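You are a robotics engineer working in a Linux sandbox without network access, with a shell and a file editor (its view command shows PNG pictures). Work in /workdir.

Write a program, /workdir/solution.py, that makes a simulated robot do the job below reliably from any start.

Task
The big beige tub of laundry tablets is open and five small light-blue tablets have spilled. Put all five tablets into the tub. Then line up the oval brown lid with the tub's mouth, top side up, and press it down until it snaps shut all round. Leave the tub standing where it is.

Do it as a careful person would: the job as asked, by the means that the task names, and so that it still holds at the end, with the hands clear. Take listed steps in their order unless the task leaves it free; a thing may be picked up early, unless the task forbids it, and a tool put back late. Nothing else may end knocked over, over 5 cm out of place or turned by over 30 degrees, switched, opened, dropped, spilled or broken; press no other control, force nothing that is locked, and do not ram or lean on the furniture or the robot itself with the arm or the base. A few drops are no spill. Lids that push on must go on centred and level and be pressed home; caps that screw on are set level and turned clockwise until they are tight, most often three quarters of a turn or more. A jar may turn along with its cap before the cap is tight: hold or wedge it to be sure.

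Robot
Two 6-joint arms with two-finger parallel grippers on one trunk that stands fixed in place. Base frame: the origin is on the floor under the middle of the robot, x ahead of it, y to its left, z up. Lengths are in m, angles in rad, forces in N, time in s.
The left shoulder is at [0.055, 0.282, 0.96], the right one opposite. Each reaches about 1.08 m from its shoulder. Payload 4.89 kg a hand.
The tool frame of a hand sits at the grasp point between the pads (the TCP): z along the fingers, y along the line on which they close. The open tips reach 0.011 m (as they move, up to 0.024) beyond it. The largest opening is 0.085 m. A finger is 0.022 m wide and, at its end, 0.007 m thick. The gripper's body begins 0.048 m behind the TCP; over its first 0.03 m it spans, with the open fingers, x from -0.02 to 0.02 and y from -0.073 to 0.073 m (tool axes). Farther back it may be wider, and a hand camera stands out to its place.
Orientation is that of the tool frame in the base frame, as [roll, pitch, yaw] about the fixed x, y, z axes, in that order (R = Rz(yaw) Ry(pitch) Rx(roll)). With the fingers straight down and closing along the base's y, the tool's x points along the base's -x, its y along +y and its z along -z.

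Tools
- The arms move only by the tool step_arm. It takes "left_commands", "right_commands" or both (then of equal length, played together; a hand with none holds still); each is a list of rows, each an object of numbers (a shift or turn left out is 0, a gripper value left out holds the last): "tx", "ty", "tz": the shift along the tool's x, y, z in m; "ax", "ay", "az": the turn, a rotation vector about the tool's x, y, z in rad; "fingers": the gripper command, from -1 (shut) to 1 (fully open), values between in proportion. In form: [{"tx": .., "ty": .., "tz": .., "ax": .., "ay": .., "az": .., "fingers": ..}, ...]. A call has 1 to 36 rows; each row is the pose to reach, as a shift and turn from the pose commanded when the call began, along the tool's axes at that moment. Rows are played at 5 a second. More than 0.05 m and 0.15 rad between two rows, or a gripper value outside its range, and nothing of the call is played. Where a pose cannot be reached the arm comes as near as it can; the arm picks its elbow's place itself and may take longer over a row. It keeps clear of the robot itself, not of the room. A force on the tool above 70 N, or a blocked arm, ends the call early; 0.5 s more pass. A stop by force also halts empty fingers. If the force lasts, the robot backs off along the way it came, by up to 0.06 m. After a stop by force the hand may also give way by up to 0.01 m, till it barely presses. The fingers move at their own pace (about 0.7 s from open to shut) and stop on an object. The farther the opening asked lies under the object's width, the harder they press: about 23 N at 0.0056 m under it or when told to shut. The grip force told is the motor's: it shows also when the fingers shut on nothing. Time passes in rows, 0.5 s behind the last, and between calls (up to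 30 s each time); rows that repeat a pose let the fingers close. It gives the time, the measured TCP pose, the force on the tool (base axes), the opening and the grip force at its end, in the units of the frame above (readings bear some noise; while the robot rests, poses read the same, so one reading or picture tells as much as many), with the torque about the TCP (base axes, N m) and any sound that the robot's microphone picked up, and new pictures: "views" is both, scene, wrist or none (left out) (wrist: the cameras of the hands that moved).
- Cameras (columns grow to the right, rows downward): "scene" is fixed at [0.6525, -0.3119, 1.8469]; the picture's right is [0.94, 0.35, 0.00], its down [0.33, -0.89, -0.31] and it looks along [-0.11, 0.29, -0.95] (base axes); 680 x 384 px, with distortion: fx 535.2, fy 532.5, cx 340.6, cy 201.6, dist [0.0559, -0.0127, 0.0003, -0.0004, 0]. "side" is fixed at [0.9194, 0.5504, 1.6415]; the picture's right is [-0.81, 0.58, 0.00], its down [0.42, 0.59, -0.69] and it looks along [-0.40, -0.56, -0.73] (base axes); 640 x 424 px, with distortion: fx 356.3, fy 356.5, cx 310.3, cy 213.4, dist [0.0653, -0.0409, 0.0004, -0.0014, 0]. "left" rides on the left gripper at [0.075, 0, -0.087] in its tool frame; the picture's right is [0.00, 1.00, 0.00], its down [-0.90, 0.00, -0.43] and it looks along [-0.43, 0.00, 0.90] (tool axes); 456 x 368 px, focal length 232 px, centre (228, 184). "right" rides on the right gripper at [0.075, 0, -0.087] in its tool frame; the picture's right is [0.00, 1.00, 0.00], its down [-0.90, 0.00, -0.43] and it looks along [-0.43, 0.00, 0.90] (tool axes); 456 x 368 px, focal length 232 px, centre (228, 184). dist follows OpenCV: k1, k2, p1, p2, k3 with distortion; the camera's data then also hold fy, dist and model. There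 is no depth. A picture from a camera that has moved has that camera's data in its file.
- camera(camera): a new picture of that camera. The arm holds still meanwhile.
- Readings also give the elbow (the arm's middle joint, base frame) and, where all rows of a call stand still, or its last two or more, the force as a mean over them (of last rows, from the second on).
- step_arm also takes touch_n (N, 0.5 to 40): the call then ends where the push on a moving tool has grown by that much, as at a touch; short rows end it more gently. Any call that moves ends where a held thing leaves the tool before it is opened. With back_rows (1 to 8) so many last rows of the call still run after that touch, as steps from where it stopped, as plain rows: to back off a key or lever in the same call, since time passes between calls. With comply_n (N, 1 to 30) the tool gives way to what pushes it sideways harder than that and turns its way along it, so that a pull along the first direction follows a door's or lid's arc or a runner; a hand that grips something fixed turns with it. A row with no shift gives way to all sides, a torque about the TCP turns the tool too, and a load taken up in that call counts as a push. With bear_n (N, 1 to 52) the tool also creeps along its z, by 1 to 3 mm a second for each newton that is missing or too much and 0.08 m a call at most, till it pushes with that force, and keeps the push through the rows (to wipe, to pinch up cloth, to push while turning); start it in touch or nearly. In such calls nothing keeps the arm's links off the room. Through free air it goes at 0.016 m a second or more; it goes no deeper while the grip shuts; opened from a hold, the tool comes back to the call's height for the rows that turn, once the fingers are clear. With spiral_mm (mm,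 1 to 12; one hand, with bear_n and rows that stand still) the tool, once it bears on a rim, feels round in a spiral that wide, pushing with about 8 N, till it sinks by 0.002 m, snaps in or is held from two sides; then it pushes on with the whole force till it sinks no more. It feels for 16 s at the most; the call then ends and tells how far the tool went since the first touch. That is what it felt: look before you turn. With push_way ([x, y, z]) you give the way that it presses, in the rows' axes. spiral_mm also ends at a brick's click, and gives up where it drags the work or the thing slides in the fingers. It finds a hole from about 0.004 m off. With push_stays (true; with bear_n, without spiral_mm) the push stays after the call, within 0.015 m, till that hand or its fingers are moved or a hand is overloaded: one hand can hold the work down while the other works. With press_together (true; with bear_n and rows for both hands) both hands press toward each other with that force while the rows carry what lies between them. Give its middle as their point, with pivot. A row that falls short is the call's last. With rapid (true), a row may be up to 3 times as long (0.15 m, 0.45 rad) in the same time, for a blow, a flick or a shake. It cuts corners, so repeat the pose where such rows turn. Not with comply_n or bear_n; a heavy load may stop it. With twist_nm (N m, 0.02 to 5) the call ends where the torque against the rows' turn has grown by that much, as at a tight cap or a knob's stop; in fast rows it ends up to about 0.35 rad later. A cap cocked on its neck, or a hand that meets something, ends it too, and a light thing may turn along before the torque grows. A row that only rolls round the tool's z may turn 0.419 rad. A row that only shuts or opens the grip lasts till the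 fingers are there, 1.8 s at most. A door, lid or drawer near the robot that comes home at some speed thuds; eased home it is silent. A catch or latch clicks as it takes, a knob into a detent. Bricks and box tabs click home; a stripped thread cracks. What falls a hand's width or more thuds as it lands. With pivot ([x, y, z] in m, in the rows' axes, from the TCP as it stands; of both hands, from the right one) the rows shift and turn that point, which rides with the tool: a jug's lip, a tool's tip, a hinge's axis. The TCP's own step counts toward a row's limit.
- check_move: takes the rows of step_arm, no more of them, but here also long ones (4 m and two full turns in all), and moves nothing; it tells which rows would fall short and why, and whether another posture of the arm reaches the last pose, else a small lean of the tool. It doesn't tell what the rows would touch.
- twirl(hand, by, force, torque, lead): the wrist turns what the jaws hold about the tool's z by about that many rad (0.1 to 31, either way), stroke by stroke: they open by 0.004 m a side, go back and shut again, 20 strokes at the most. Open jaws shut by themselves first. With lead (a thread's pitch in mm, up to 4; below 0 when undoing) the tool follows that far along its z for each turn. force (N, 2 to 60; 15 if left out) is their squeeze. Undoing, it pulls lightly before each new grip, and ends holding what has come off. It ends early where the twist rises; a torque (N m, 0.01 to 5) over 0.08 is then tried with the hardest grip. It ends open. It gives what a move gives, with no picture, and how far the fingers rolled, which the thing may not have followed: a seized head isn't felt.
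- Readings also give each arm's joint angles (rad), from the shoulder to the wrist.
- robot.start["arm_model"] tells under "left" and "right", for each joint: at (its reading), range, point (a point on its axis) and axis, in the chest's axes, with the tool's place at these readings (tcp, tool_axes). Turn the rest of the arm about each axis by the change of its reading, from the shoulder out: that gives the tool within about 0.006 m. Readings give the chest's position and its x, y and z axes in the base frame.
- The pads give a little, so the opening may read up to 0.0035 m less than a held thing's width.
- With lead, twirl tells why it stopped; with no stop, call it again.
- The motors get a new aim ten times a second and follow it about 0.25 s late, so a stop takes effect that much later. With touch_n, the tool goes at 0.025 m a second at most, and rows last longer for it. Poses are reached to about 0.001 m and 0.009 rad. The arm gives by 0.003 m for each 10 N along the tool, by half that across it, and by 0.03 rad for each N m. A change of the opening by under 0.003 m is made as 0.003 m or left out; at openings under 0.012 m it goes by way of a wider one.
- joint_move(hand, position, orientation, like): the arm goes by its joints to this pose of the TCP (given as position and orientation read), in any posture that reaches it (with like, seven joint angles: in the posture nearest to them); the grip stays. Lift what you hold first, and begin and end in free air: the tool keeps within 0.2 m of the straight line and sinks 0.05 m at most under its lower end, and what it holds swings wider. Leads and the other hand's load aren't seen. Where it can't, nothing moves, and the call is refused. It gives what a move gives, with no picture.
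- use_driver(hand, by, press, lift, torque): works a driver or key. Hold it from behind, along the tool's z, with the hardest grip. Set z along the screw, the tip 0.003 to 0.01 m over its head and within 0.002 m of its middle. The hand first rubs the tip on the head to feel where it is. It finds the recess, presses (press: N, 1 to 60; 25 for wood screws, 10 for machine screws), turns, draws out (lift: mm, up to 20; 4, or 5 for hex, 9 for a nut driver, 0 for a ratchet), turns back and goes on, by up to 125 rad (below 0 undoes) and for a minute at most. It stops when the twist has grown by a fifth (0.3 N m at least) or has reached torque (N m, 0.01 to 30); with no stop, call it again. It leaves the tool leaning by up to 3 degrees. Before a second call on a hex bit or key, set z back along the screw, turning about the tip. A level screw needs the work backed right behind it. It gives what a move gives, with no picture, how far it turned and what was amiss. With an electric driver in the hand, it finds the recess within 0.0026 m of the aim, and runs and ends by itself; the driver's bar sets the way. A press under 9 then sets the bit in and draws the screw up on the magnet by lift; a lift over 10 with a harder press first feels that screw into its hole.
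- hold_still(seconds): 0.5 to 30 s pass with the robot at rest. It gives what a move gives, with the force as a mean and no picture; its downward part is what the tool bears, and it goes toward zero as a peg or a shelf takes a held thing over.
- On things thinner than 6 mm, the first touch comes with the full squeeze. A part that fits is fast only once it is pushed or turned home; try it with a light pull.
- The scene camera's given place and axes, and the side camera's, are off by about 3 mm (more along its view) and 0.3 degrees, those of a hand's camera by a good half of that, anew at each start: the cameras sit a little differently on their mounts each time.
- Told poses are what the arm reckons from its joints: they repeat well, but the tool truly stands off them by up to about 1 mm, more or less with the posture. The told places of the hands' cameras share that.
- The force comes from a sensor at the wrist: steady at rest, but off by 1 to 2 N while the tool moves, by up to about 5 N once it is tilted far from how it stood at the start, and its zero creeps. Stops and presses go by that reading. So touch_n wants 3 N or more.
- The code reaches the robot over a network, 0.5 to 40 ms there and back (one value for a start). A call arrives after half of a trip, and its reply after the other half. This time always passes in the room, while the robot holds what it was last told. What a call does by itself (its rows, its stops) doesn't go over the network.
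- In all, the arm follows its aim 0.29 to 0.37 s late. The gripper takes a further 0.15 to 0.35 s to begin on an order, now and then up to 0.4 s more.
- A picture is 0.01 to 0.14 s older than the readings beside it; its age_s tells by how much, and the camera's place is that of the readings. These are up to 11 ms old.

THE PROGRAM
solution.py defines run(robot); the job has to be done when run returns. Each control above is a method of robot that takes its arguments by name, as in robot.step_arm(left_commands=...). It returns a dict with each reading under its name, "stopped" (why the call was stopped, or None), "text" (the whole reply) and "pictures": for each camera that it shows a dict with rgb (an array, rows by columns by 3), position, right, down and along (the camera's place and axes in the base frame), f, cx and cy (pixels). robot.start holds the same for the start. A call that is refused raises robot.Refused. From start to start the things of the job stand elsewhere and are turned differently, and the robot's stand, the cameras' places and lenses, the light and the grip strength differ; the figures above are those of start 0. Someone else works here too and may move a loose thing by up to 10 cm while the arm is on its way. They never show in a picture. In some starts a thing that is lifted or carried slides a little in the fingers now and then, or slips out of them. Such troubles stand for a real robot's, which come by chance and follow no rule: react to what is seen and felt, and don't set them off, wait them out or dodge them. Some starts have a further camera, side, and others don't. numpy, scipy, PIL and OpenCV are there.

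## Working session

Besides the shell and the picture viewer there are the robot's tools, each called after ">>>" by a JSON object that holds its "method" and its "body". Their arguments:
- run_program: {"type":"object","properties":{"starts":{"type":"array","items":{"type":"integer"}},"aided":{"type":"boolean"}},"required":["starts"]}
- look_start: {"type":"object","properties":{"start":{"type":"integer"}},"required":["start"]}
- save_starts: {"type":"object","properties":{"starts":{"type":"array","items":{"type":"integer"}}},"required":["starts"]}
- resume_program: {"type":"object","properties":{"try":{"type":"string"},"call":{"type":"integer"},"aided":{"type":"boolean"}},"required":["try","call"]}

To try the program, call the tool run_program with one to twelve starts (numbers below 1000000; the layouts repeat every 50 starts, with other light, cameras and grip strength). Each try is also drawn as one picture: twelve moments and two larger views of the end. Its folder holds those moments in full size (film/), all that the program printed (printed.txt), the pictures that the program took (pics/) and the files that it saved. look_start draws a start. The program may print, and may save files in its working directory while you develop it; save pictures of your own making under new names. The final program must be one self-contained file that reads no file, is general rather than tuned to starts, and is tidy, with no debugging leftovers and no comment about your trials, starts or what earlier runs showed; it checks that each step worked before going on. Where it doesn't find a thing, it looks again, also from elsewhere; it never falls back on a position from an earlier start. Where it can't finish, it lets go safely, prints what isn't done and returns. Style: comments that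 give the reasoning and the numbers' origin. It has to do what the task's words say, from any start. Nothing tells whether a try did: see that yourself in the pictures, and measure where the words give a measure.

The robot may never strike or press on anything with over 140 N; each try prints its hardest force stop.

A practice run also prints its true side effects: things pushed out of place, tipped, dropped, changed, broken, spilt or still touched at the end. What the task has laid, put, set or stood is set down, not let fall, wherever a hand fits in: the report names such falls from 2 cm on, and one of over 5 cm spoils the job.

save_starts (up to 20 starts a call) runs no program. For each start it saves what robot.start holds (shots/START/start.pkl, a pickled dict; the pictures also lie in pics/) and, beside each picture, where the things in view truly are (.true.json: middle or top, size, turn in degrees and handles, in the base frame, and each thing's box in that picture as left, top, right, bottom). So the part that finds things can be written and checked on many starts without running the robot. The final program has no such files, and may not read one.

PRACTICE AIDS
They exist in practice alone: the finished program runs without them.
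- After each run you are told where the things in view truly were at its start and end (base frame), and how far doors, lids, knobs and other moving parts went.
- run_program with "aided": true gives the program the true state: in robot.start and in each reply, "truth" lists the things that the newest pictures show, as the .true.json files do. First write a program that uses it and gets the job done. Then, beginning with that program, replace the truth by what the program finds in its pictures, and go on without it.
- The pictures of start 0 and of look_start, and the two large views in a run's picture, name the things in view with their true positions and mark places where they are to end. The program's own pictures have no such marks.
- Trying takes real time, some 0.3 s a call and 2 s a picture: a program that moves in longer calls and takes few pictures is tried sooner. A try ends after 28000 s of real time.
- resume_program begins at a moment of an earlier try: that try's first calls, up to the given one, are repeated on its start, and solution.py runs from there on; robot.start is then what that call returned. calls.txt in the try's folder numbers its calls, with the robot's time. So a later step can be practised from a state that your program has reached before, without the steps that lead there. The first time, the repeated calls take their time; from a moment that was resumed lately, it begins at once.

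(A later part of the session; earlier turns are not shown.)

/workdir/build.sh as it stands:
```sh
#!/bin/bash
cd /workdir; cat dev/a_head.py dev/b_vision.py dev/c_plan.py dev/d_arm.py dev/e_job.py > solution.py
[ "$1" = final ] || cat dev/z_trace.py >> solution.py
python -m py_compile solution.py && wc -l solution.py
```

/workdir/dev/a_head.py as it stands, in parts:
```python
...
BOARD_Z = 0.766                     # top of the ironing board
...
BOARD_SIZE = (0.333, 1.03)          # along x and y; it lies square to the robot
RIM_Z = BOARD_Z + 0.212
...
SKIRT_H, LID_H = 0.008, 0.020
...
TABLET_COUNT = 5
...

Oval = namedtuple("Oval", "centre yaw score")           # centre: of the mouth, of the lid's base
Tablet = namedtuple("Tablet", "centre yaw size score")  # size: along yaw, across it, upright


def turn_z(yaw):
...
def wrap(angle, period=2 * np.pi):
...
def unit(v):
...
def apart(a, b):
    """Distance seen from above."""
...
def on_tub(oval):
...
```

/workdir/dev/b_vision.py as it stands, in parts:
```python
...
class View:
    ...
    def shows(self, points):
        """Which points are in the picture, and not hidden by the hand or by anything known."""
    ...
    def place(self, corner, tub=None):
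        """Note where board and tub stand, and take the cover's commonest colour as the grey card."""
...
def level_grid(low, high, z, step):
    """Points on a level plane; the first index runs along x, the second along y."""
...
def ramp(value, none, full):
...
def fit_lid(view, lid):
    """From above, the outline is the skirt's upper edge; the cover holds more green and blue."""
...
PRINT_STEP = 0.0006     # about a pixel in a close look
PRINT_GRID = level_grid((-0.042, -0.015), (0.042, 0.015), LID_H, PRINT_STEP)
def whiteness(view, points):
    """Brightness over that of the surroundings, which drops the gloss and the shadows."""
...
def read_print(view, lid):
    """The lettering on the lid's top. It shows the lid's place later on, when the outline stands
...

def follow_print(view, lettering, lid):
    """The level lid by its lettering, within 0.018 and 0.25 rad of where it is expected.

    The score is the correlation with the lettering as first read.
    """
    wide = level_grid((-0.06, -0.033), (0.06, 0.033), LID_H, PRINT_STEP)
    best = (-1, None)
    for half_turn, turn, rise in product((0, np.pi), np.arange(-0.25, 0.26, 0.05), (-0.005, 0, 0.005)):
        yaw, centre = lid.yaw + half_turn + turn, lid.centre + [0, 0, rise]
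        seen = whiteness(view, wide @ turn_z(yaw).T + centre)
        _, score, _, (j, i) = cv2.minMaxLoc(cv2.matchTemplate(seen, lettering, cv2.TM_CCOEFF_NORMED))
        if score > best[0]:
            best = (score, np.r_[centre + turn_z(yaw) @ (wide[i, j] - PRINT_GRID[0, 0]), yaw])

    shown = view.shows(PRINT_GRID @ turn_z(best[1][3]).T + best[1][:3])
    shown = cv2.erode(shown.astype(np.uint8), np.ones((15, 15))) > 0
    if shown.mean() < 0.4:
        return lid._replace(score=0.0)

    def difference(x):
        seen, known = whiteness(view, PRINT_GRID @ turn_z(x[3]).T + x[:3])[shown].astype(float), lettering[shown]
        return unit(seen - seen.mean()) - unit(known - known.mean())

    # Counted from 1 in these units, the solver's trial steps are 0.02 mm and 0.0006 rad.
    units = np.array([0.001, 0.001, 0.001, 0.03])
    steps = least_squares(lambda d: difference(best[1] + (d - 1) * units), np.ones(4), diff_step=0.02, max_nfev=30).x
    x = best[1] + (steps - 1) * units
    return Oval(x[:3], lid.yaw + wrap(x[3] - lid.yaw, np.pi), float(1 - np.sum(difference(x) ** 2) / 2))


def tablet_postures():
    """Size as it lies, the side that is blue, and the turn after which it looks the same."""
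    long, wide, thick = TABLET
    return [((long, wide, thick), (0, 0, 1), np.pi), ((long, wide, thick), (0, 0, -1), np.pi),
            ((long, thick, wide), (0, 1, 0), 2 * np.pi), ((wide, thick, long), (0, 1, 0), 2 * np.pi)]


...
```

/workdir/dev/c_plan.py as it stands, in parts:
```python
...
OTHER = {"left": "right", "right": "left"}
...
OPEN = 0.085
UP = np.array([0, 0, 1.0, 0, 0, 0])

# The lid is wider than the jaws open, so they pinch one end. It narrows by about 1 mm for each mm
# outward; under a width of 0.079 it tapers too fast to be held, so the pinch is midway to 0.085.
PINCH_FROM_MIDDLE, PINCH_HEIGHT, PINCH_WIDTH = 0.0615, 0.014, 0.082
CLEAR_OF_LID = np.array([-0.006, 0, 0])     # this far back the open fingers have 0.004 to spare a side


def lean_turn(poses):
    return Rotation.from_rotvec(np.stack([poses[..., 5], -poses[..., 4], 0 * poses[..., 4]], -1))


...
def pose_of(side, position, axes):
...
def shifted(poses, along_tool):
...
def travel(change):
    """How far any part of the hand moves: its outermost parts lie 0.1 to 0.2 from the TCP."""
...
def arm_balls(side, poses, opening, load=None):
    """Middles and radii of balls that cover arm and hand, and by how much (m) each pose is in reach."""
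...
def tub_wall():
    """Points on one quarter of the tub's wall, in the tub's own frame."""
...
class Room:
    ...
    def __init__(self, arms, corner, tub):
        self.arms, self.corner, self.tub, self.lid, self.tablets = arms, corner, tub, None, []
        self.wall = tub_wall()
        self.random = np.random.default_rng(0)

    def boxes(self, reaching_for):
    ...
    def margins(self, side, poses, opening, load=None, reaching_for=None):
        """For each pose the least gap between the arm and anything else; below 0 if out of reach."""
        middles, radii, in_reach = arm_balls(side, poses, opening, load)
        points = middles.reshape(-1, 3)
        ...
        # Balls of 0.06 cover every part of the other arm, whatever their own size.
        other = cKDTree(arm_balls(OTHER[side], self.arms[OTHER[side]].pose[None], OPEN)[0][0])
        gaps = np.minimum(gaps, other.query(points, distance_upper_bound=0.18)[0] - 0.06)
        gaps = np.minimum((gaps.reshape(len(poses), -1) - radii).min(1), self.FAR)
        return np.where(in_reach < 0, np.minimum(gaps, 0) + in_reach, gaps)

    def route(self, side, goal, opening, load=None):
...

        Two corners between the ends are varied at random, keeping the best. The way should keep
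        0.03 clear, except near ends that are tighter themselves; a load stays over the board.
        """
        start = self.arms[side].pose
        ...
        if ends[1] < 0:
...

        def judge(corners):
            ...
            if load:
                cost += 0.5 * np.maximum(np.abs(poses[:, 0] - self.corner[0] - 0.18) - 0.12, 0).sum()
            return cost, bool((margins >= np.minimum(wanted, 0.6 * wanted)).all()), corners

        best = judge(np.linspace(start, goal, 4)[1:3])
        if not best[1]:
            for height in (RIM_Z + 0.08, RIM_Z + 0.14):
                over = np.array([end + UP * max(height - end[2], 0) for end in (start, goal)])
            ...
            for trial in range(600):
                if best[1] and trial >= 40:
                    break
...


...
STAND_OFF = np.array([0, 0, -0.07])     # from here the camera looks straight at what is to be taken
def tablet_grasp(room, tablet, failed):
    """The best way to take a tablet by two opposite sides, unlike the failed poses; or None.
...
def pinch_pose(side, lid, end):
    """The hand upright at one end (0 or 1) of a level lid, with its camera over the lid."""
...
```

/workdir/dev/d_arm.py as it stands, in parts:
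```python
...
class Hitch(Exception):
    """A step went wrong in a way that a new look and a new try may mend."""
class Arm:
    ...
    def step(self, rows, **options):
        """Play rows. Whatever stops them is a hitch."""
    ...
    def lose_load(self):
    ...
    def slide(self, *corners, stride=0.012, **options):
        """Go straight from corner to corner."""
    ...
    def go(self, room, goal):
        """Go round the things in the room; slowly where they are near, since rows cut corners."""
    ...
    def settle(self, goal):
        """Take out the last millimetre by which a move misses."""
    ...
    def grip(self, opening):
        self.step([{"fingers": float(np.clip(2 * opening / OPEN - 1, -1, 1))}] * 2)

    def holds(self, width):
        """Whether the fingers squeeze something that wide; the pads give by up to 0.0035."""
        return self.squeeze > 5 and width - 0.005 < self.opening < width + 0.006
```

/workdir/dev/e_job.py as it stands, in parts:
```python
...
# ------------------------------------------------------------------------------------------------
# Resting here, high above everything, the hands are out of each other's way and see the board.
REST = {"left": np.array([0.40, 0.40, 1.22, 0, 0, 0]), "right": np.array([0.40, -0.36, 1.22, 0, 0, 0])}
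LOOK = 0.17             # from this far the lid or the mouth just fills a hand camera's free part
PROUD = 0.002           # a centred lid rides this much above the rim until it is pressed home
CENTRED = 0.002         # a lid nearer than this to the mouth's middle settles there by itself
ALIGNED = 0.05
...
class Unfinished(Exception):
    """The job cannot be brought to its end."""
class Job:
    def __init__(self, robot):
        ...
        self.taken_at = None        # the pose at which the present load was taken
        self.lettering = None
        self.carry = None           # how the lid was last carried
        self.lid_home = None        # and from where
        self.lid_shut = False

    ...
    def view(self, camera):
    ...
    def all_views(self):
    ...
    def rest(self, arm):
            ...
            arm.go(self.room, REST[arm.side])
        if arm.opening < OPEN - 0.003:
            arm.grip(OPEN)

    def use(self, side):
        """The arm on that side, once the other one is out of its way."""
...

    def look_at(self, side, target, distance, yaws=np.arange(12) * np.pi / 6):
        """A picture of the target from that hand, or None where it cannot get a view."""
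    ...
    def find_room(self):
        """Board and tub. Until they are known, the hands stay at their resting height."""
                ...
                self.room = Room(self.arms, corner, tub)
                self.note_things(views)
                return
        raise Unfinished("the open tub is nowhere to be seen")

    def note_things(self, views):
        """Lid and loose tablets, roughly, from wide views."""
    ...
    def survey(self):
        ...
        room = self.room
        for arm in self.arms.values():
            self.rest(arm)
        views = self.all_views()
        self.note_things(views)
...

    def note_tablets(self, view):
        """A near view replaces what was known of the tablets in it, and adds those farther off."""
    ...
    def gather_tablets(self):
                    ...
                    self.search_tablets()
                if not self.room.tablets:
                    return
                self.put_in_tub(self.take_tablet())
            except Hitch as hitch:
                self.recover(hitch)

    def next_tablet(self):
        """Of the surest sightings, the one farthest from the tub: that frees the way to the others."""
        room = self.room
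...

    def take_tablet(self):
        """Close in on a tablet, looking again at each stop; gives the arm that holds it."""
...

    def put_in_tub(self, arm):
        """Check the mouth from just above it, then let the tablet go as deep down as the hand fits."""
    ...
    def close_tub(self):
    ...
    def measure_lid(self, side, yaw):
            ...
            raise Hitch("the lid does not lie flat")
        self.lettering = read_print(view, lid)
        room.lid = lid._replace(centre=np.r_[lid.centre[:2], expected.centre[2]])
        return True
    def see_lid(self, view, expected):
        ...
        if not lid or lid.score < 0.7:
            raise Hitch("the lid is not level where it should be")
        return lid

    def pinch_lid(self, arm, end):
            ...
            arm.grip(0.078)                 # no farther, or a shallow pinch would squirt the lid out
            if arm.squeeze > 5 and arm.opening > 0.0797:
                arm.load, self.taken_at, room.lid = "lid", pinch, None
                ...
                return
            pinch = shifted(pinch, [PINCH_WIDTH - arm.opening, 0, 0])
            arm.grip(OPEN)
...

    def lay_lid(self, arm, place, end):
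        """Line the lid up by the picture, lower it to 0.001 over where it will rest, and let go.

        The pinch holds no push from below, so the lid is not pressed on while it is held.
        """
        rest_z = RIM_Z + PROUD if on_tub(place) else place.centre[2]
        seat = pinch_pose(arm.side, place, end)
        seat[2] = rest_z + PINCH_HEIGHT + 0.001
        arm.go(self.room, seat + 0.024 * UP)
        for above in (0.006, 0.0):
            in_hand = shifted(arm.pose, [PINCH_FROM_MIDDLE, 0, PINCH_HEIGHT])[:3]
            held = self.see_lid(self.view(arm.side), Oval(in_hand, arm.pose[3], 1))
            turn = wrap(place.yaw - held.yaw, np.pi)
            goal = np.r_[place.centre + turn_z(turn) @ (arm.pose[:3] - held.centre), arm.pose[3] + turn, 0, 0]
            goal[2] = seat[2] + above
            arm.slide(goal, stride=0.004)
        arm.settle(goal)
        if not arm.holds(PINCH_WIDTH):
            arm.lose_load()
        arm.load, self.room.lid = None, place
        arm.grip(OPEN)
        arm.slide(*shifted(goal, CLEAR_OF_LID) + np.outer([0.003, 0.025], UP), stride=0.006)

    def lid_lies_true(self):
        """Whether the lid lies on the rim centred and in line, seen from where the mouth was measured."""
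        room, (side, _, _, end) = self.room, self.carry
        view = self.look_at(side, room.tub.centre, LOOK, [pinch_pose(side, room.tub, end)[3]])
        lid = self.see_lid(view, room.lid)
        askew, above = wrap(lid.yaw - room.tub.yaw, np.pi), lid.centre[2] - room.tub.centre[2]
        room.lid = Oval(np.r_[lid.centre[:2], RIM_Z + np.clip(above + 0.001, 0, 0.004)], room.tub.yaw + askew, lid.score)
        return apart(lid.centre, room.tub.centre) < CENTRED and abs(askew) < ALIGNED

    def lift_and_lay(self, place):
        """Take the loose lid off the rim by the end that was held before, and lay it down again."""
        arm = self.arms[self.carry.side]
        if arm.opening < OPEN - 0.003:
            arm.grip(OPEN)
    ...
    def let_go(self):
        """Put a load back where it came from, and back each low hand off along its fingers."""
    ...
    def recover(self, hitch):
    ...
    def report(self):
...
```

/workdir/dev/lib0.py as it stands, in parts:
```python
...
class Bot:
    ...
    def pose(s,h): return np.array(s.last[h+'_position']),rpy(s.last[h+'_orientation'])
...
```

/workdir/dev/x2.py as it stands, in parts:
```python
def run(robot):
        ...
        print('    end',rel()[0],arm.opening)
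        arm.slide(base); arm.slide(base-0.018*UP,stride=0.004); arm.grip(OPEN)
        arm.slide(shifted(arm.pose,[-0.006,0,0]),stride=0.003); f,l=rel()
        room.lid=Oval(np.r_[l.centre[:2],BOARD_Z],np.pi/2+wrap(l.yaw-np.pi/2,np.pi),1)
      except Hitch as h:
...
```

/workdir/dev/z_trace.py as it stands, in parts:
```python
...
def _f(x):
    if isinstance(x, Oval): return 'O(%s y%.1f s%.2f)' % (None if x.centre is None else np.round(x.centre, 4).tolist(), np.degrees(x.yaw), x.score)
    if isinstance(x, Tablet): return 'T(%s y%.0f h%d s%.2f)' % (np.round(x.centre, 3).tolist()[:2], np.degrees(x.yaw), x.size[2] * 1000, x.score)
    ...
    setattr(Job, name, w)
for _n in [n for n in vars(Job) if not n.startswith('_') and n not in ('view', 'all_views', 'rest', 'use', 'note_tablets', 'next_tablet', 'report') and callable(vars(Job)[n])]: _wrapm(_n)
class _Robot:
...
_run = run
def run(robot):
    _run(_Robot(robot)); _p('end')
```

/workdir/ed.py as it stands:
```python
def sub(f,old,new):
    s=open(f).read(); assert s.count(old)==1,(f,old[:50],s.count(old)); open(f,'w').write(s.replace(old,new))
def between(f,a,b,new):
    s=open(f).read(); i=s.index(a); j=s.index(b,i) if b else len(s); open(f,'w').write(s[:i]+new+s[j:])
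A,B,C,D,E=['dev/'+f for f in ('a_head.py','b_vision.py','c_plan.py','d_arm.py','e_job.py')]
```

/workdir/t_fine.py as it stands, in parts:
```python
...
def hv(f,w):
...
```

```bash
cd /workdir && cat > t_tilt.py <<'EOF'
from t_fine import *
def fit6(view,lettering,x0):
    def pts(x): return PRINT_GRID@(turn_z(x[3])@Rotation.from_rotvec([x[5],x[4],0]).as_matrix()).T+x[:3]
    x0=np.r_[x0,0,0]
    shown=cv2.erode(view.shows(pts(x0)).astype(np.uint8),np.ones((15,15)))>0
    def diff(x):
        s,k=whiteness(view,pts(x))[shown].astype(float),lettering[shown]
        return unit(s-s.mean())-unit(k-k.mean())
    u=np.array([.001,.001,.001,.03,.03,.08])
    d=least_squares(lambda d:diff(x0+(d-1)*u),np.ones(6),diff_step=0.02,max_nfev=40).x
    x=x0+(d-1)*u
    return x,1-np.sum(diff(x)**2)/2
if __name__=='__main__':
    fs=sorted(glob.glob('runs/019_start3/pics/*_right.png'))
    v,p=hv(fs[1],.085); lid=fit_lid(v,Oval(np.array([0.6984,-0.2515,0.7663]),np.pi/2,1)); print(fs[1],lid)
    let=read_print(v,lid)
    for f in fs[2:]:
        v,p=hv(f,.083); tcp,R,_=v.hand
        l=follow_print(v,let,Oval(tcp+R@[0.062,0,0.014],np.pi/2,1))
        if l.score<.6: print(f[-13:],'-'); continue
        x,s=fit6(v,let,np.r_[l.centre,l.yaw])
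        print(f[-13:],'z%.3f'%tcp[2],((l.centre-tcp)@R*1000).round(1),'%.3f'%l.score,'|',((x[:3]-tcp)@R*1000).round(1),np.degrees(x[3:]).round(1),'%.3f'%s)
EOF
python t_tilt.py
```

```text
runs/019_start3/pics/127_right.png Oval(centre=array([ 0.69742381, -0.25058959,  0.76602209]), yaw=np.float64(1.5568833003746334), score=0.8292682926829268)
140_right.png z0.801 [59.8 -1.2 14.7] 0.996 | [59.7 -1.4 14.8] [89.7  0.2  0.7] 0.997
145_right.png z0.783 [66.6 -1.6 17.2] 0.995 | [66.5 -1.7 17.2] [90.2  0.2  0.3] 0.995
150_right.png z0.782 [60.2 -1.1 15.1] 0.996 | [60.1 -1.3 15.1] [89.8  0.1  0.3] 0.996
160_right.png z0.801 [65.4 -0.9 18.9] 0.978 | [64.2 -1.3 19.8] [89.9  3.6  0.8] 0.994
163_right.png z0.800 [65.2 -1.  19.2] 0.981 | [64.2 -1.4 19.9] [89.9  3.1  0.9] 0.994
168_right.png z0.783 [71.1 -1.2 16.9] 0.995 | [71.1 -1.2 16.9] [89.7 -0.   0. ] 0.995
176_right.png z0.781 [59.9 -0.9 14.4] 0.995 | [59.9 -0.9 14.4] [88.8  0.   0. ] 0.996
188_right.png z0.800 [60.  -0.9 14.7] 0.996 | [60.  -1.  14.8] [89.3  0.2  0.3] 0.996
193_right.png z0.782 [66.4 -1.8 16.1] 0.995 | [66.4 -1.8 16.1] [88.9 -0.   0. ] 0.995
198_right.png z0.781 [59.5 -1.5 14.6] 0.996 | [59.5 -1.5 14.6] [88.5 -0.   0. ] 0.996
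203_right.png z0.801 [61.7 -1.1 16. ] 0.995 | [61.5 -1.3 16.2] [89.8  0.6  0.6] 0.995
211_right.png z0.801 [61.8 -1.2 16.1] 0.995 | [61.5 -1.4 16.4] [89.4  1.   0.5] 0.996
216_right.png z0.783 [68.5 -1.  16.4] 0.995 | [68.5 -1.1 16.5] [89.4 -0.   0.3] 0.995
221_right.png z0.781 [59.9 -1.2 14.6] 0.996 | [59.9 -1.4 14.7] [89.   0.1  0.4] 0.996
232_right.png z0.801 [60.1 -1.1 14.9] 0.995 | [60.  -1.5 15.1] [90.   0.5  0.9] 0.996
238_right.png z0.783 [66.7 -1.  16.9] 0.995 | [66.7 -1.  16.9] [89.9 -0.   0.1] 0.995
243_right.png z0.781 [60.  -1.  14.9] 0.996 | [60.  -1.  14.8] [89.4 -0.   0. ] 0.996
246_right.png z0.801 [65.  -1.1 18. ] 0.983 | [64.1 -1.3 18.6] [89.7  2.9  0.7] 0.995
256_right.png z0.801 [65.1 -1.2 18.4] 0.981 | [64.1 -1.4 19.1] [89.6  2.9  0.6] 0.995
261_right.png z0.783 [71.4 -0.9 17.1] 0.995 | [71.4 -0.9 17.1] [89.6 -0.   0.1] 0.995
266_right.png z0.781 [60.4 -1.2 14.8] 0.996 | [60.3 -1.3 14.8] [89.2  0.1  0.3] 0.996
277_right.png z0.801 [66.  -0.9 19.2] 0.973 | [64.8 -1.3 20.1] [89.5  3.8  1. ] 0.994
278_right.png z0.801 [66.  -0.9 19.2] 0.973 | [64.8 -1.2 20.1] [89.5  3.8  0.7] 0.994
284_right.png z0.783 [71.9 -1.  16.6] 0.995 | [71.9 -1.  16.6] [89.5 -0.   0. ] 0.995
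291_right.png z0.781 [59.6 -1.1 14.6] 0.997 | [59.6 -1.1 14.6] [89.  0.  0.] 0.997
301_right.png -
```

```bash
cd /workdir && for r in 017_start0 017_start2 017_start8 017_start9 017_start22 017_start3 011_start1; do echo == $r; sed -n '/> measure_mouth/,$p' runs/$r/trace.txt | grep -A3 '> measure_mouth' >/dev/null; sed -n '/> measure_mouth/,$p' runs/$r/trace.txt | grep 'fit_mouth' | sed -n 2p | cut -c1-70; sed -n '/> measure_mouth/,$p' runs/$r/trace.txt | grep 'fit_lid' | head -1 | cut -c1-70;  sed -n '/> measure_mouth/,$p' runs/$r/trace.txt | grep -B3 follow_print | grep -v 'pic\|see_lid\|^--' | head -6| cut -c1-75; done
```

```text
== 017_start0
    fit_mouth O([0.6198, -0.0259, 0.9774] y90.9 s0.98) 0.0s
    fit_lid O([0.6497, -0.2515, 0.7646] y90.0 s0.83) 0.0s
  #94 t216 r n26 [0.6208, -0.088, 1.0197] [-89.0, -0.2, 0.2] F [0.4, -0.1, 
    follow_print O([0.6197, -0.0214, 1.0018] y-88.9 s0.95) 0.2s
  #96 t219 r n6 [0.6204, -0.092, 1.0015] [-89.5, -0.2, 0.1] F [0.8, 0.0, -0
    follow_print O([0.6201, -0.0256, 0.9832] y-89.4 s0.95) 0.2s
  #106 t232 r n14 [0.6205, -0.0573, 1.0546] [-89.1, 0.2, 0.0] F [0.0, 0.0, 
    follow_print O([0.6192, -0.0225, 0.9786] y90.7 s0.99) 0.2s
== 017_start2
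    fit_mouth O([0.6948, 0.0417, 0.9777] y91.7 s1.00) 0.0s
    fit_lid O([0.6503, -0.1997, 0.7652] y90.2 s0.80) 0.0s
  #82 t184 r n19 [0.6958, -0.0189, 1.0178] [-88.3, -0.0, -0.0] F [0.2, -0.4
    follow_print O([0.6947, 0.043, 1.0028] y-88.8 s0.94) 0.2s
  #84 t187 r n6 [0.6969, -0.0208, 1.0012] [-87.8, 0.0, -0.1] F [0.1, 0.3, -
    follow_print O([0.6948, 0.0411, 0.9859] y-88.3 s0.94) 0.2s
  #89 t193 r n4 [0.6952, 0.0102, 1.0552] [-88.3, -0.0, -0.1] F [0.4, -0.5, 
    follow_print O([0.6947, 0.0425, 0.9786] y91.6 s0.99) 0.2s
== 017_start8
    fit_mouth O([0.7823, -0.0097, 0.9793] y11.7 s0.86) 0.0s
    fit_lid O([0.6887, -0.2604, 0.7664] y0.8 s0.70) 0.0s
  #131 t295 l n23 [0.7235, -0.0229, 1.019] [-168.5, -0.4, 0.4] F [0.4, 0.6,
    follow_print O([0.7856, -0.0119, 1.004] y-169.0 s0.96) 0.3s
  #133 t297 l n6 [0.7202, -0.0212, 1.0011] [-167.8, 0.1, -0.1] F [1.0, 0.8,
    follow_print O([0.7822, -0.0092, 0.9867] y-168.3 s0.96) 0.2s
  #138 t303 l n4 [0.7521, -0.0152, 1.0561] [-168.3, -0.3, -0.2] F [-0.1, 0.
    follow_print O([0.783, -0.0096, 0.9799] y12.4 s0.99) 0.2s
== 017_start9
    fit_mouth O([0.699, 0.0106, 0.9776] y89.5 s1.00) 0.0s
    fit_lid O([0.6491, -0.2487, 0.7654] y90.0 s0.78) 0.0s
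  #115 t239 r n20 [0.696, -0.051, 1.0204] [-90.1, 0.1, 0.4] F [0.0, -0.4, -
    follow_print O([0.6955, 0.0109, 1.0052] y-90.1 s0.94) 0.2s
  #117 t241 r n6 [0.6987, -0.0516, 1.0006] [-90.6, 0.1, -0.2] F [0.6, -0.3,
    follow_print O([0.6989, 0.0103, 0.9846] y-90.6 s0.93) 0.2s
  #123 t248 r n4 [0.6981, -0.021, 1.0553] [-90.7, 0.1, 0.3] F [0.1, -0.1, -
    follow_print O([0.6989, 0.0113, 0.9787] y89.4 s0.99) 0.2s
== 017_start22
    fit_mouth O([0.7933, 0.0745, 0.9801] y65.8 s0.97) 0.0s
    fit_lid O([0.6985, -0.1983, 0.7668] y90.2 s0.82) 0.0s
  #93 t203 l n22 [0.8185, 0.131, 1.0184] [66.1, 0.0, -0.1] F [-1.1, -0.4, -
    follow_print O([0.7912, 0.0741, 1.0049] y66.2 s0.96) 0.2s
  #95 t205 l n6 [0.8202, 0.1313, 1.0012] [65.6, 0.1, -0.0] F [-0.6, -0.1, 0
    follow_print O([0.7927, 0.0748, 0.9877] y65.8 s0.96) 0.2s
  #100 t211 l n4 [0.8056, 0.1027, 1.0581] [66.0, -0.1, 0.3] F [-0.1, -0.5, 
    follow_print O([0.7932, 0.0746, 0.9808] y65.6 s0.99) 0.2s
== 017_start3
    fit_mouth O([0.748, 0.0069, 0.9792] y89.1 s0.98) 0.0s
    fit_lid O([0.6984, -0.2514, 0.7661] y89.6 s0.83) 0.0s
  #163 t338 r n11 [0.7471, -0.0542, 1.0191] [-90.8, -0.1, -0.4] F [-0.3, 0.
    follow_print O([0.7608, -0.0025, 1.0097] y-85.1 s0.00) 0.2s
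  #222 t446 r n26 [0.7471, -0.0541, 1.0186] [-91.2, 0.1, 0.2] F [-0.2, 0.5,
    follow_print O([0.7584, -0.0072, 1.0098] y-79.7 s0.04) 0.2s
== 011_start1
    fit_mouth O([0.7917, -0.054, 0.9802] y55.4 s0.95) 0.0s
    fit_lid O([0.7006, -0.3006, 0.7674] y89.7 s0.82) 0.0s
  #77 t183 r n19 [0.7544, -0.1074, 1.0195] [-124.7, 0.1, 0.3] F [-0.2, -0.8
    follow_print [O([0.7911, -0.0536, 1.007] y55.8 s0.94), 0.043] 0.3s
  #79 t186 r n6 [0.7542, -0.1077, 1.0037] [-125.1, -0.1, -0.3] F [0.1, -0.3
    follow_print [O([0.7914, -0.0543, 0.9905] y55.3 s0.94), 0.039] 0.3s
  #84 t192 r n4 [0.7737, -0.0798, 1.0568] [-124.1, -0.1, -0.3] F [-0.5, -0.
    follow_print [O([0.7918, -0.054, 0.9806] y63.1 s0.99), 0.006] 0.3s
```

```bash
cd /workdir && cp -r dev dev_bak2 && cat > p1.py <<'EOF'
from ed import *
# --- oval with a tilt
sub(A,'''Oval = namedtuple("Oval", "centre yaw score")           # centre: of the mouth, of the lid's base
Tablet = namedtuple("Tablet", "centre yaw size score")  # size: along yaw, across it, upright
''','''# An oval's centre is that of the mouth or of the lid's base, its tilt a rotation vector.
Oval = namedtuple("Oval", "centre yaw score tilt", defaults=[np.zeros(3)])
# A tablet's size is given along its yaw, across it and upright.
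Tablet = namedtuple("Tablet", "centre yaw size score")
''')
between(B,'def follow_print','def tablet_postures','''def follow_print(view, lettering, lid):
    """The lid by its lettering, within 0.018 and 0.25 rad of where it is expected; one end may droop.

    The score is the correlation with the lettering as first read.
    """
    wide = level_grid((-0.06, -0.033), (0.06, 0.033), LID_H, PRINT_STEP)
    best = (-1, None)
    for half_turn, turn, rise in product((0, np.pi), np.arange(-0.25, 0.26, 0.05), (-0.005, 0, 0.005)):
        yaw, centre = lid.yaw + half_turn + turn, lid.centre + [0, 0, rise]
        seen = whiteness(view, wide @ turn_z(yaw).T + centre)
        _, score, _, (j, i) = cv2.minMaxLoc(cv2.matchTemplate(seen, lettering, cv2.TM_CCOEFF_NORMED))
        if score > best[0]:
            best = (score, np.r_[centre + turn_z(yaw) @ (wide[i, j] - PRINT_GRID[0, 0]), yaw, 0])

    def printed(x):
        return PRINT_GRID @ Rotation.from_euler("ZY", x[3:]).as_matrix().T + x[:3]

    shown = cv2.erode(view.shows(printed(best[1])).astype(np.uint8), np.ones((15, 15))) > 0
    if shown.mean() < 0.4:
        return lid._replace(score=0.0)

    def difference(x):
        seen, known = whiteness(view, printed(x))[shown].astype(float), lettering[shown]
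        return unit(seen - seen.mean()) - unit(known - known.mean())

    # Counted from 1 in these units, the solver's trial steps are 0.02 mm and 0.0006 rad.
    units = np.array([0.001, 0.001, 0.001, 0.03, 0.03])
    steps = least_squares(lambda d: difference(best[1] + (d - 1) * units), np.ones(5), diff_step=0.02, max_nfev=30).x
    x = best[1] + (steps - 1) * units
    score = float(1 - np.sum(difference(x) ** 2) / 2)
    return Oval(x[:3], lid.yaw + wrap(x[3] - lid.yaw, np.pi), score, x[4] * turn_z(x[3])[:, 1])


''')
# --- planning
sub(C,'''UP = np.array([0, 0, 1.0, 0, 0, 0])
''','''UP = np.array([0, 0, 1.0, 0, 0, 0])
# One arm moves at a time. The other rests here, high above everything, and sees the board.
REST = {"left": np.array([0.40, 0.40, 1.22, 0, 0, 0]), "right": np.array([0.40, -0.36, 1.22, 0, 0, 0])}
''')
between(C,'# The lid is wider than','\n\ndef lean_turn','''# The lid is wider than the jaws open, so they pinch one end. It narrows by about 1 mm for each mm
# outward, and under a width of 0.078 too fast to be held: so the pinch is as deep as the jaws go.
PINCH_FROM_MIDDLE, PINCH_HEIGHT, PINCH_WIDTH = 0.0595, 0.014, 0.0835
CLEAR_OF_LID = np.array([-0.008, 0, 0])     # this far back the open fingers have 0.004 to spare a side
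''')
sub(C,'''        self.wall = tub_wall()
''','''        self.wall = tub_wall()
        self.resting = {side: cKDTree(arm_balls(side, pose[None], OPEN)[0][0]) for side, pose in REST.items()}
''')
sub(C,'''        other = cKDTree(arm_balls(OTHER[side], self.arms[OTHER[side]].pose[None], OPEN)[0][0])
        gaps = np.minimum(gaps, other.query(points, distance_upper_bound=0.18)[0] - 0.06)
''','''        gaps = np.minimum(gaps, self.resting[OTHER[side]].query(points, distance_upper_bound=0.18)[0] - 0.06)
''')
sub(C,'''        0.03 clear, except near ends that are tighter themselves; a load stays over the board.
''','''        0.03 clear, except near ends that are tighter themselves.
''')
sub(C,'''                cost += 0.5 * np.maximum(np.abs(poses[:, 0] - self.corner[0] - 0.18) - 0.12, 0).sum()
''','''                # A load is carried low, and the higher the farther from the board's long edges.
                middles = shifted(poses, [PINCH_FROM_MIDDLE * (load == "lid"), 0, 0])
                inside = BOARD_SIZE[0] / 2 - np.abs(middles[:, 0] - self.corner[0] - BOARD_SIZE[0] / 2)
                high = middles[:, 2] - BOARD_Z
                cost += np.sum(0.015 * ramp(high, 0.05, 0.12) + 0.3 * np.maximum(0.04 + 0.35 * high - inside, 0))
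''')
sub(C,'''        if not best[1]:
            for height''','''        if load or not best[1]:
            for height''')
sub(C,'''                if best[1] and trial >= 40:''','''                if best[1] and trial >= 80:''')
# --- arm
sub(D,'''        self.step([{"fingers": float(np.clip(2 * opening / OPEN - 1, -1, 1))}] * 2)

    def holds(self, width):
        """Whether the fingers squeeze something that wide; the pads give by up to 0.0035."""
        return self.squeeze > 5 and width - 0.005 < self.opening < width + 0.006''','''        if abs(self.opening - opening) > 0.003 or self.squeeze > 5:
            self.step([{"fingers": float(np.clip(2 * opening / OPEN - 1, -1, 1))}] * 2)

    def holds(self, width):
        """Whether the fingers squeeze something about that wide; the pads give by up to 0.0035."""
        return self.squeeze > 5 and abs(self.opening - width) < 0.007''')
# --- job
sub(E,'''# Resting here, high above everything, the hands are out of each other's way and see the board.
REST = {"left": np.array([0.40, 0.40, 1.22, 0, 0, 0]), "right": np.array([0.40, -0.36, 1.22, 0, 0, 0])}
''','')
sub(E,'''        if arm.opening < OPEN - 0.003:
            arm.grip(OPEN)

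    def use''','''        arm.grip(OPEN)

    def use''')
sub(E,'''        if arm.opening < OPEN - 0.003:
            arm.grip(OPEN)
        arm.go(self.room, pose)''','''        arm.grip(OPEN)
        arm.go(self.room, pose)''')
sub(E,'''        if arm.opening < OPEN - 0.003:
            arm.grip(OPEN)
        self.pinch_lid''','''        arm.grip(OPEN)
        self.pinch_lid''')
sub(E,'''    def use(self, side):''','''    def rest_both(self):
        for arm in self.arms.values():
            self.rest(arm)

    def use(self, side):''')
sub(E,'''                self.note_things(views)
                return
''','''                self.note_things(views)
                self.rest_both()
                return
''')
sub(E,'''        for arm in self.arms.values():
            self.rest(arm)
        views = self.all_views()''','''        self.rest_both()
        views = self.all_views()''')
sub(E,'''        for arm in self.arms.values():
            self.rest(arm)
        carry = lid_carry''','''        self.rest_both()
        carry = lid_carry''')
between(E,'    def take_tablet','    def put_in_tub','''    def stand_off(self, grasp):
        arm = self.use(grasp.side)
        arm.grip(grasp.opening)
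        if travel(shifted(grasp.pose, STAND_OFF) - arm.pose) > 0.03:
            arm.go(self.room, shifted(grasp.pose, STAND_OFF))
        return arm

    def take_tablet(self):
        """Close in on a tablet till a near look finds it where expected; gives the arm that holds it."""
        room = self.room
        tablet, grasp = self.next_tablet()
        for _ in range(3):
            expected = tablet.centre
            self.note_tablets(self.view(self.stand_off(grasp).side))
            tablet = min(room.tablets, key=lambda seen: apart(seen.centre, expected), default=None)
            if tablet is None or apart(tablet.centre, expected) > 0.13:
                raise Hitch("a tablet is not where it was seen")
            grasp = tablet_grasp(room, tablet, self.failed_grasps)
            if grasp is None:
                raise Hitch("no hand can get at a tablet")
            if apart(tablet.centre, expected) < 0.012:
                break
        else:
            raise Hitch("a tablet does not keep its place")

        arm = self.stand_off(grasp)
        self.failed_grasps.append(grasp.pose)       # until it has proved good
        arm.slide(shifted(grasp.pose, 0.8 * STAND_OFF), grasp.pose, touch_n=6)
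        arm.grip(0)
        if not arm.holds(grasp.width):
            arm.grip(grasp.opening)
            raise Hitch("the fingers missed a tablet")
        self.failed_grasps.pop()
        room.tablets = [other for other in room.tablets if other is not tablet]
        arm.load, self.taken_at = "tablet", grasp.pose
        arm.slide(grasp.pose + 0.006 * UP, shifted(grasp.pose, STAND_OFF) + 0.006 * UP)
        return arm

''')
sub(E,'''        self.lettering = None
''','''        self.lettering = None
        self.height_error = 0.0     # how much too high the camera that read the lettering saw the lid
''')
sub(E,'''        self.lettering = read_print(view, lid)
''','''        self.lettering, self.height_error = read_print(view, lid), lid.centre[2] - expected.centre[2]
''')
sub(E,'''            raise Hitch("the lid is not level where it should be")
        return lid
''','''            raise Hitch("the lid is not level where it should be")
        return lid._replace(centre=lid.centre - [0, 0, self.height_error])
''')
between(E,'            if arm.squeeze > 5 and arm.opening > 0.0797','            pinch = shifted(pinch, [PINCH_WIDTH','''            if arm.squeeze > 5 and arm.opening > PINCH_WIDTH - 0.0015:
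                lift = 0.012 if on_tub(room.lid) else 0.025
                arm.load, self.taken_at, room.lid = "lid", pinch, None
                arm.grip(0)
                arm.slide(pinch + lift * UP, stride=0.006)
                return
''')
between(E,'    def lay_lid','    def lift_and_lay','''    def lay_lid(self, arm, place, end):
        """Line the lid up and level it by the picture, lower it to just over its rest, and let go.

        The pinch holds no push from below, so the lid is not pressed on while it is held. Where
        it slides in the fingers, the opening shrinks and its far end droops by up to 0.01.
        """
        rest = np.r_[place.centre[:2], RIM_Z + PROUD if on_tub(place) else place.centre[2]]
        over = pinch_pose(arm.side, place._replace(centre=rest), end) + 0.022 * UP
        if travel(arm.pose - over) > 0.06:
            arm.go(self.room, over)
        for above in (0.006, 0.0006, 0.0006):
            width, in_hand = arm.opening, shifted(arm.pose, [PINCH_FROM_MIDDLE, 0, PINCH_HEIGHT])[:3]
            held = self.see_lid(self.view(arm.side), Oval(in_hand, arm.pose[3], 1))
            turn = turn_z(wrap(place.yaw - held.yaw, np.pi)) @ Rotation.from_rotvec(-held.tilt).as_matrix()
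            goal = pose_of(arm.side, rest + turn @ (arm.pose[:3] - held.centre), turn @ arm.axes) + above * UP
            arm.slide(goal, stride=0.004)
            if above < 0.001:
                arm.settle(goal)
                if arm.opening > width - 0.0007:
                    break
        if not arm.holds(PINCH_WIDTH):
            arm.lose_load()
        arm.load, self.room.lid = None, place
        arm.grip(OPEN)
        arm.slide(*shifted(goal, CLEAR_OF_LID) + np.outer([0.003, 0.025], UP), stride=0.006)

    def lid_lies_true(self):
        """Whether the lid lies on the rim centred, in line and level, seen from where the mouth was measured."""
        room, (side, _, _, end) = self.room, self.carry
        view = self.look_at(side, room.tub.centre, LOOK, [pinch_pose(side, room.tub, end)[3]])
        lid = self.see_lid(view, room.lid)
        askew = wrap(lid.yaw - room.tub.yaw, np.pi)
        room.lid = Oval(np.r_[lid.centre[:2], np.clip(lid.centre[2], RIM_Z, RIM_Z + 0.004)], room.tub.yaw + askew, 1)
        return apart(lid.centre, room.tub.centre) < CENTRED and max(abs(askew), np.linalg.norm(lid.tilt)) < ALIGNED

''')
sub(E,'''                if not self.room.tablets:
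                    return
                self.put_in_tub(self.take_tablet())
            except Hitch as hitch:
                self.recover(hitch)
''','''                if not self.room.tablets:
                    return
                self.put_in_tub(self.take_tablet())
            except Hitch as hitch:
                self.recover(hitch)
        if self.in_tub < TABLET_COUNT:
            raise Unfinished("a tablet is still outside, so the tub stays open")
''')
between(E,'def run(robot):',None,'''def run(robot):
    job = Job(robot)
    try:
        job.find_room()
        job.gather_tablets()
        job.close_tub()
        job.rest_both()
    except (Unfinished, Hitch, robot.Refused) as trouble:
        print(f"Stopped: {trouble}.")
        if job.room:
            with suppress(Hitch, robot.Refused):
                job.let_go()
                job.rest_both()
    job.report()
''')
sub('dev/z_trace.py',"'O(%s y%.1f s%.2f)' % (None if x.centre is None else np.round(x.centre, 4).tolist(), np.degrees(x.yaw), x.score)","'O(%s y%.1f s%.2f t%.1f)' % (None if x.centre is None else np.round(x.centre, 4).tolist(), np.degrees(x.yaw), x.score, np.degrees(np.linalg.norm(x.tilt)))")
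sub('dev/z_trace.py',"'rest', 'use',","'rest', 'rest_both', 'stand_off', 'use',")
EOF
python p1.py && ./build.sh && python t_lid.py | tail -20
```

```text
1384 solution.py
30 r tub -90 175 [(0, np.float64(0.84)), (0, np.float64(1.06))] m32 True 0.5
31 r tub -90 -87 [(0, np.float64(0.84)), (0, np.float64(1.06))] m32 True 0.3
32 r tub -90 181 [(0, np.float64(0.84)), (0, np.float64(1.06))] m27 True 0.4
33 r tub -90 -45 [(0, np.float64(0.84)), (0, np.float64(1.06))] m32 True 0.4
34 r tub -90 0 [(0, np.float64(0.84)), (0, np.float64(1.06))] m32 True 0.4
35 r tub -90 -90 [(0, np.float64(0.84)), (0, np.float64(1.06))] m32 True 0.3
36 r tub 90 -51 [(0, np.float64(0.84)), (0, np.float64(1.06))] m20 True 0.5
37 r tub -90 -57 [(0, np.float64(0.84)), (0, np.float64(1.06))] m32 True 0.4
38 r tub -90 -90 [(0, np.float64(0.84)), (0, np.float64(1.06))] m32 True 0.4
39 r tub -90 170 [(0, np.float64(0.84)), (5, np.float64(1.05))] m25 True 0.5
40 r tub -90 -73 [(0, np.float64(0.84)), (0, np.float64(1.06))] m32 True 0.3
41 r tub -90 -103 [(0, np.float64(0.84)), (0, np.float64(1.06))] m32 True 0.3
42 r tub -90 -105 [(0, np.float64(0.84)), (0, np.float64(1.06))] m27 True 0.3
43 l tub 90 132 [(0, np.float64(0.84)), (0, np.float64(1.06))] m19 True 0.4
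44 r tub -90 49 [(0, np.float64(0.84)), (0, np.float64(1.06))] m32 True 0.5
45 r tub -90 -78 [(0, np.float64(0.84)), (0, np.float64(1.06))] m32 True 0.3
46 r tub -90 2 [(0, np.float64(0.84)), (0, np.float64(1.06))] m27 True 0.4
47 r tub -90 15 [(0, np.float64(0.84)), (0, np.float64(1.06))] m32 True 0.4
48 r tub -90 -16 [(0, np.float64(0.84)), (0, np.float64(1.06))] m19 True 0.4
49 r tub -90 154 [(0, np.float64(0.84)), (0, np.float64(1.06))] m19 True 0.5
```

```bash
cd /workdir && wc -l dev/*.py && python t_lid.py | awk '{print $1,$2,$3,$(NF-1),$NF}' | tr '\n' ';'
```

```text
   93 dev/a_head.py
  381 dev/b_vision.py
  352 dev/c_plan.py
   93 dev/d_arm.py
   21 dev/e1.py
   20 dev/e2.py
   42 dev/e3.py
   34 dev/e4.py
   12 dev/e5.py
   17 dev/e6.py
  422 dev/e_job.py
   44 dev/lib0.py
   16 dev/x1.py
   28 dev/x2.py
    9 dev/x3.py
   43 dev/z_trace.py
 1627 total
0 r tub True 0.3;1 r tub True 0.3;2 r tub True 0.3;3 r tub True 0.3;4 r tub True 0.5;5 r tub True 0.5;6 r tub True 0.4;7 r tub True 0.3;8 r (array([ True 0.3;9 r tub True 0.3;10 r tub True 0.4;11 r (array([ True 0.3;12 r (array([ True 0.3;13 r tub True 0.4;14 r tub True 0.3;15 r tub True 0.4;16 r tub True 0.3;17 r tub True 0.4;18 r tub True 0.4;19 r tub True 0.4;20 r tub True 0.3;21 r tub True 0.5;22 l tub True 0.4;23 l tub True 0.4;24 r tub True 0.3;25 r tub True 0.4;26 r tub True 0.4;27 r tub True 0.4;28 r tub True 0.3;29 r tub True 0.4;30 r tub True 0.5;31 r tub True 0.3;32 r tub True 0.5;33 r tub True 0.4;34 r tub True 0.4;35 r tub True 0.3;36 r tub True 0.5;37 r tub True 0.4;38 r tub True 0.4;39 r tub True 0.5;40 r tub True 0.4;41 r tub True 0.3;42 r tub True 0.3;43 l tub True 0.4;44 r tub True 0.5;45 r tub True 0.3;46 r tub True 0.4;47 r tub True 0.4;48 r tub True 0.4;49 r tub True 0.5;
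```

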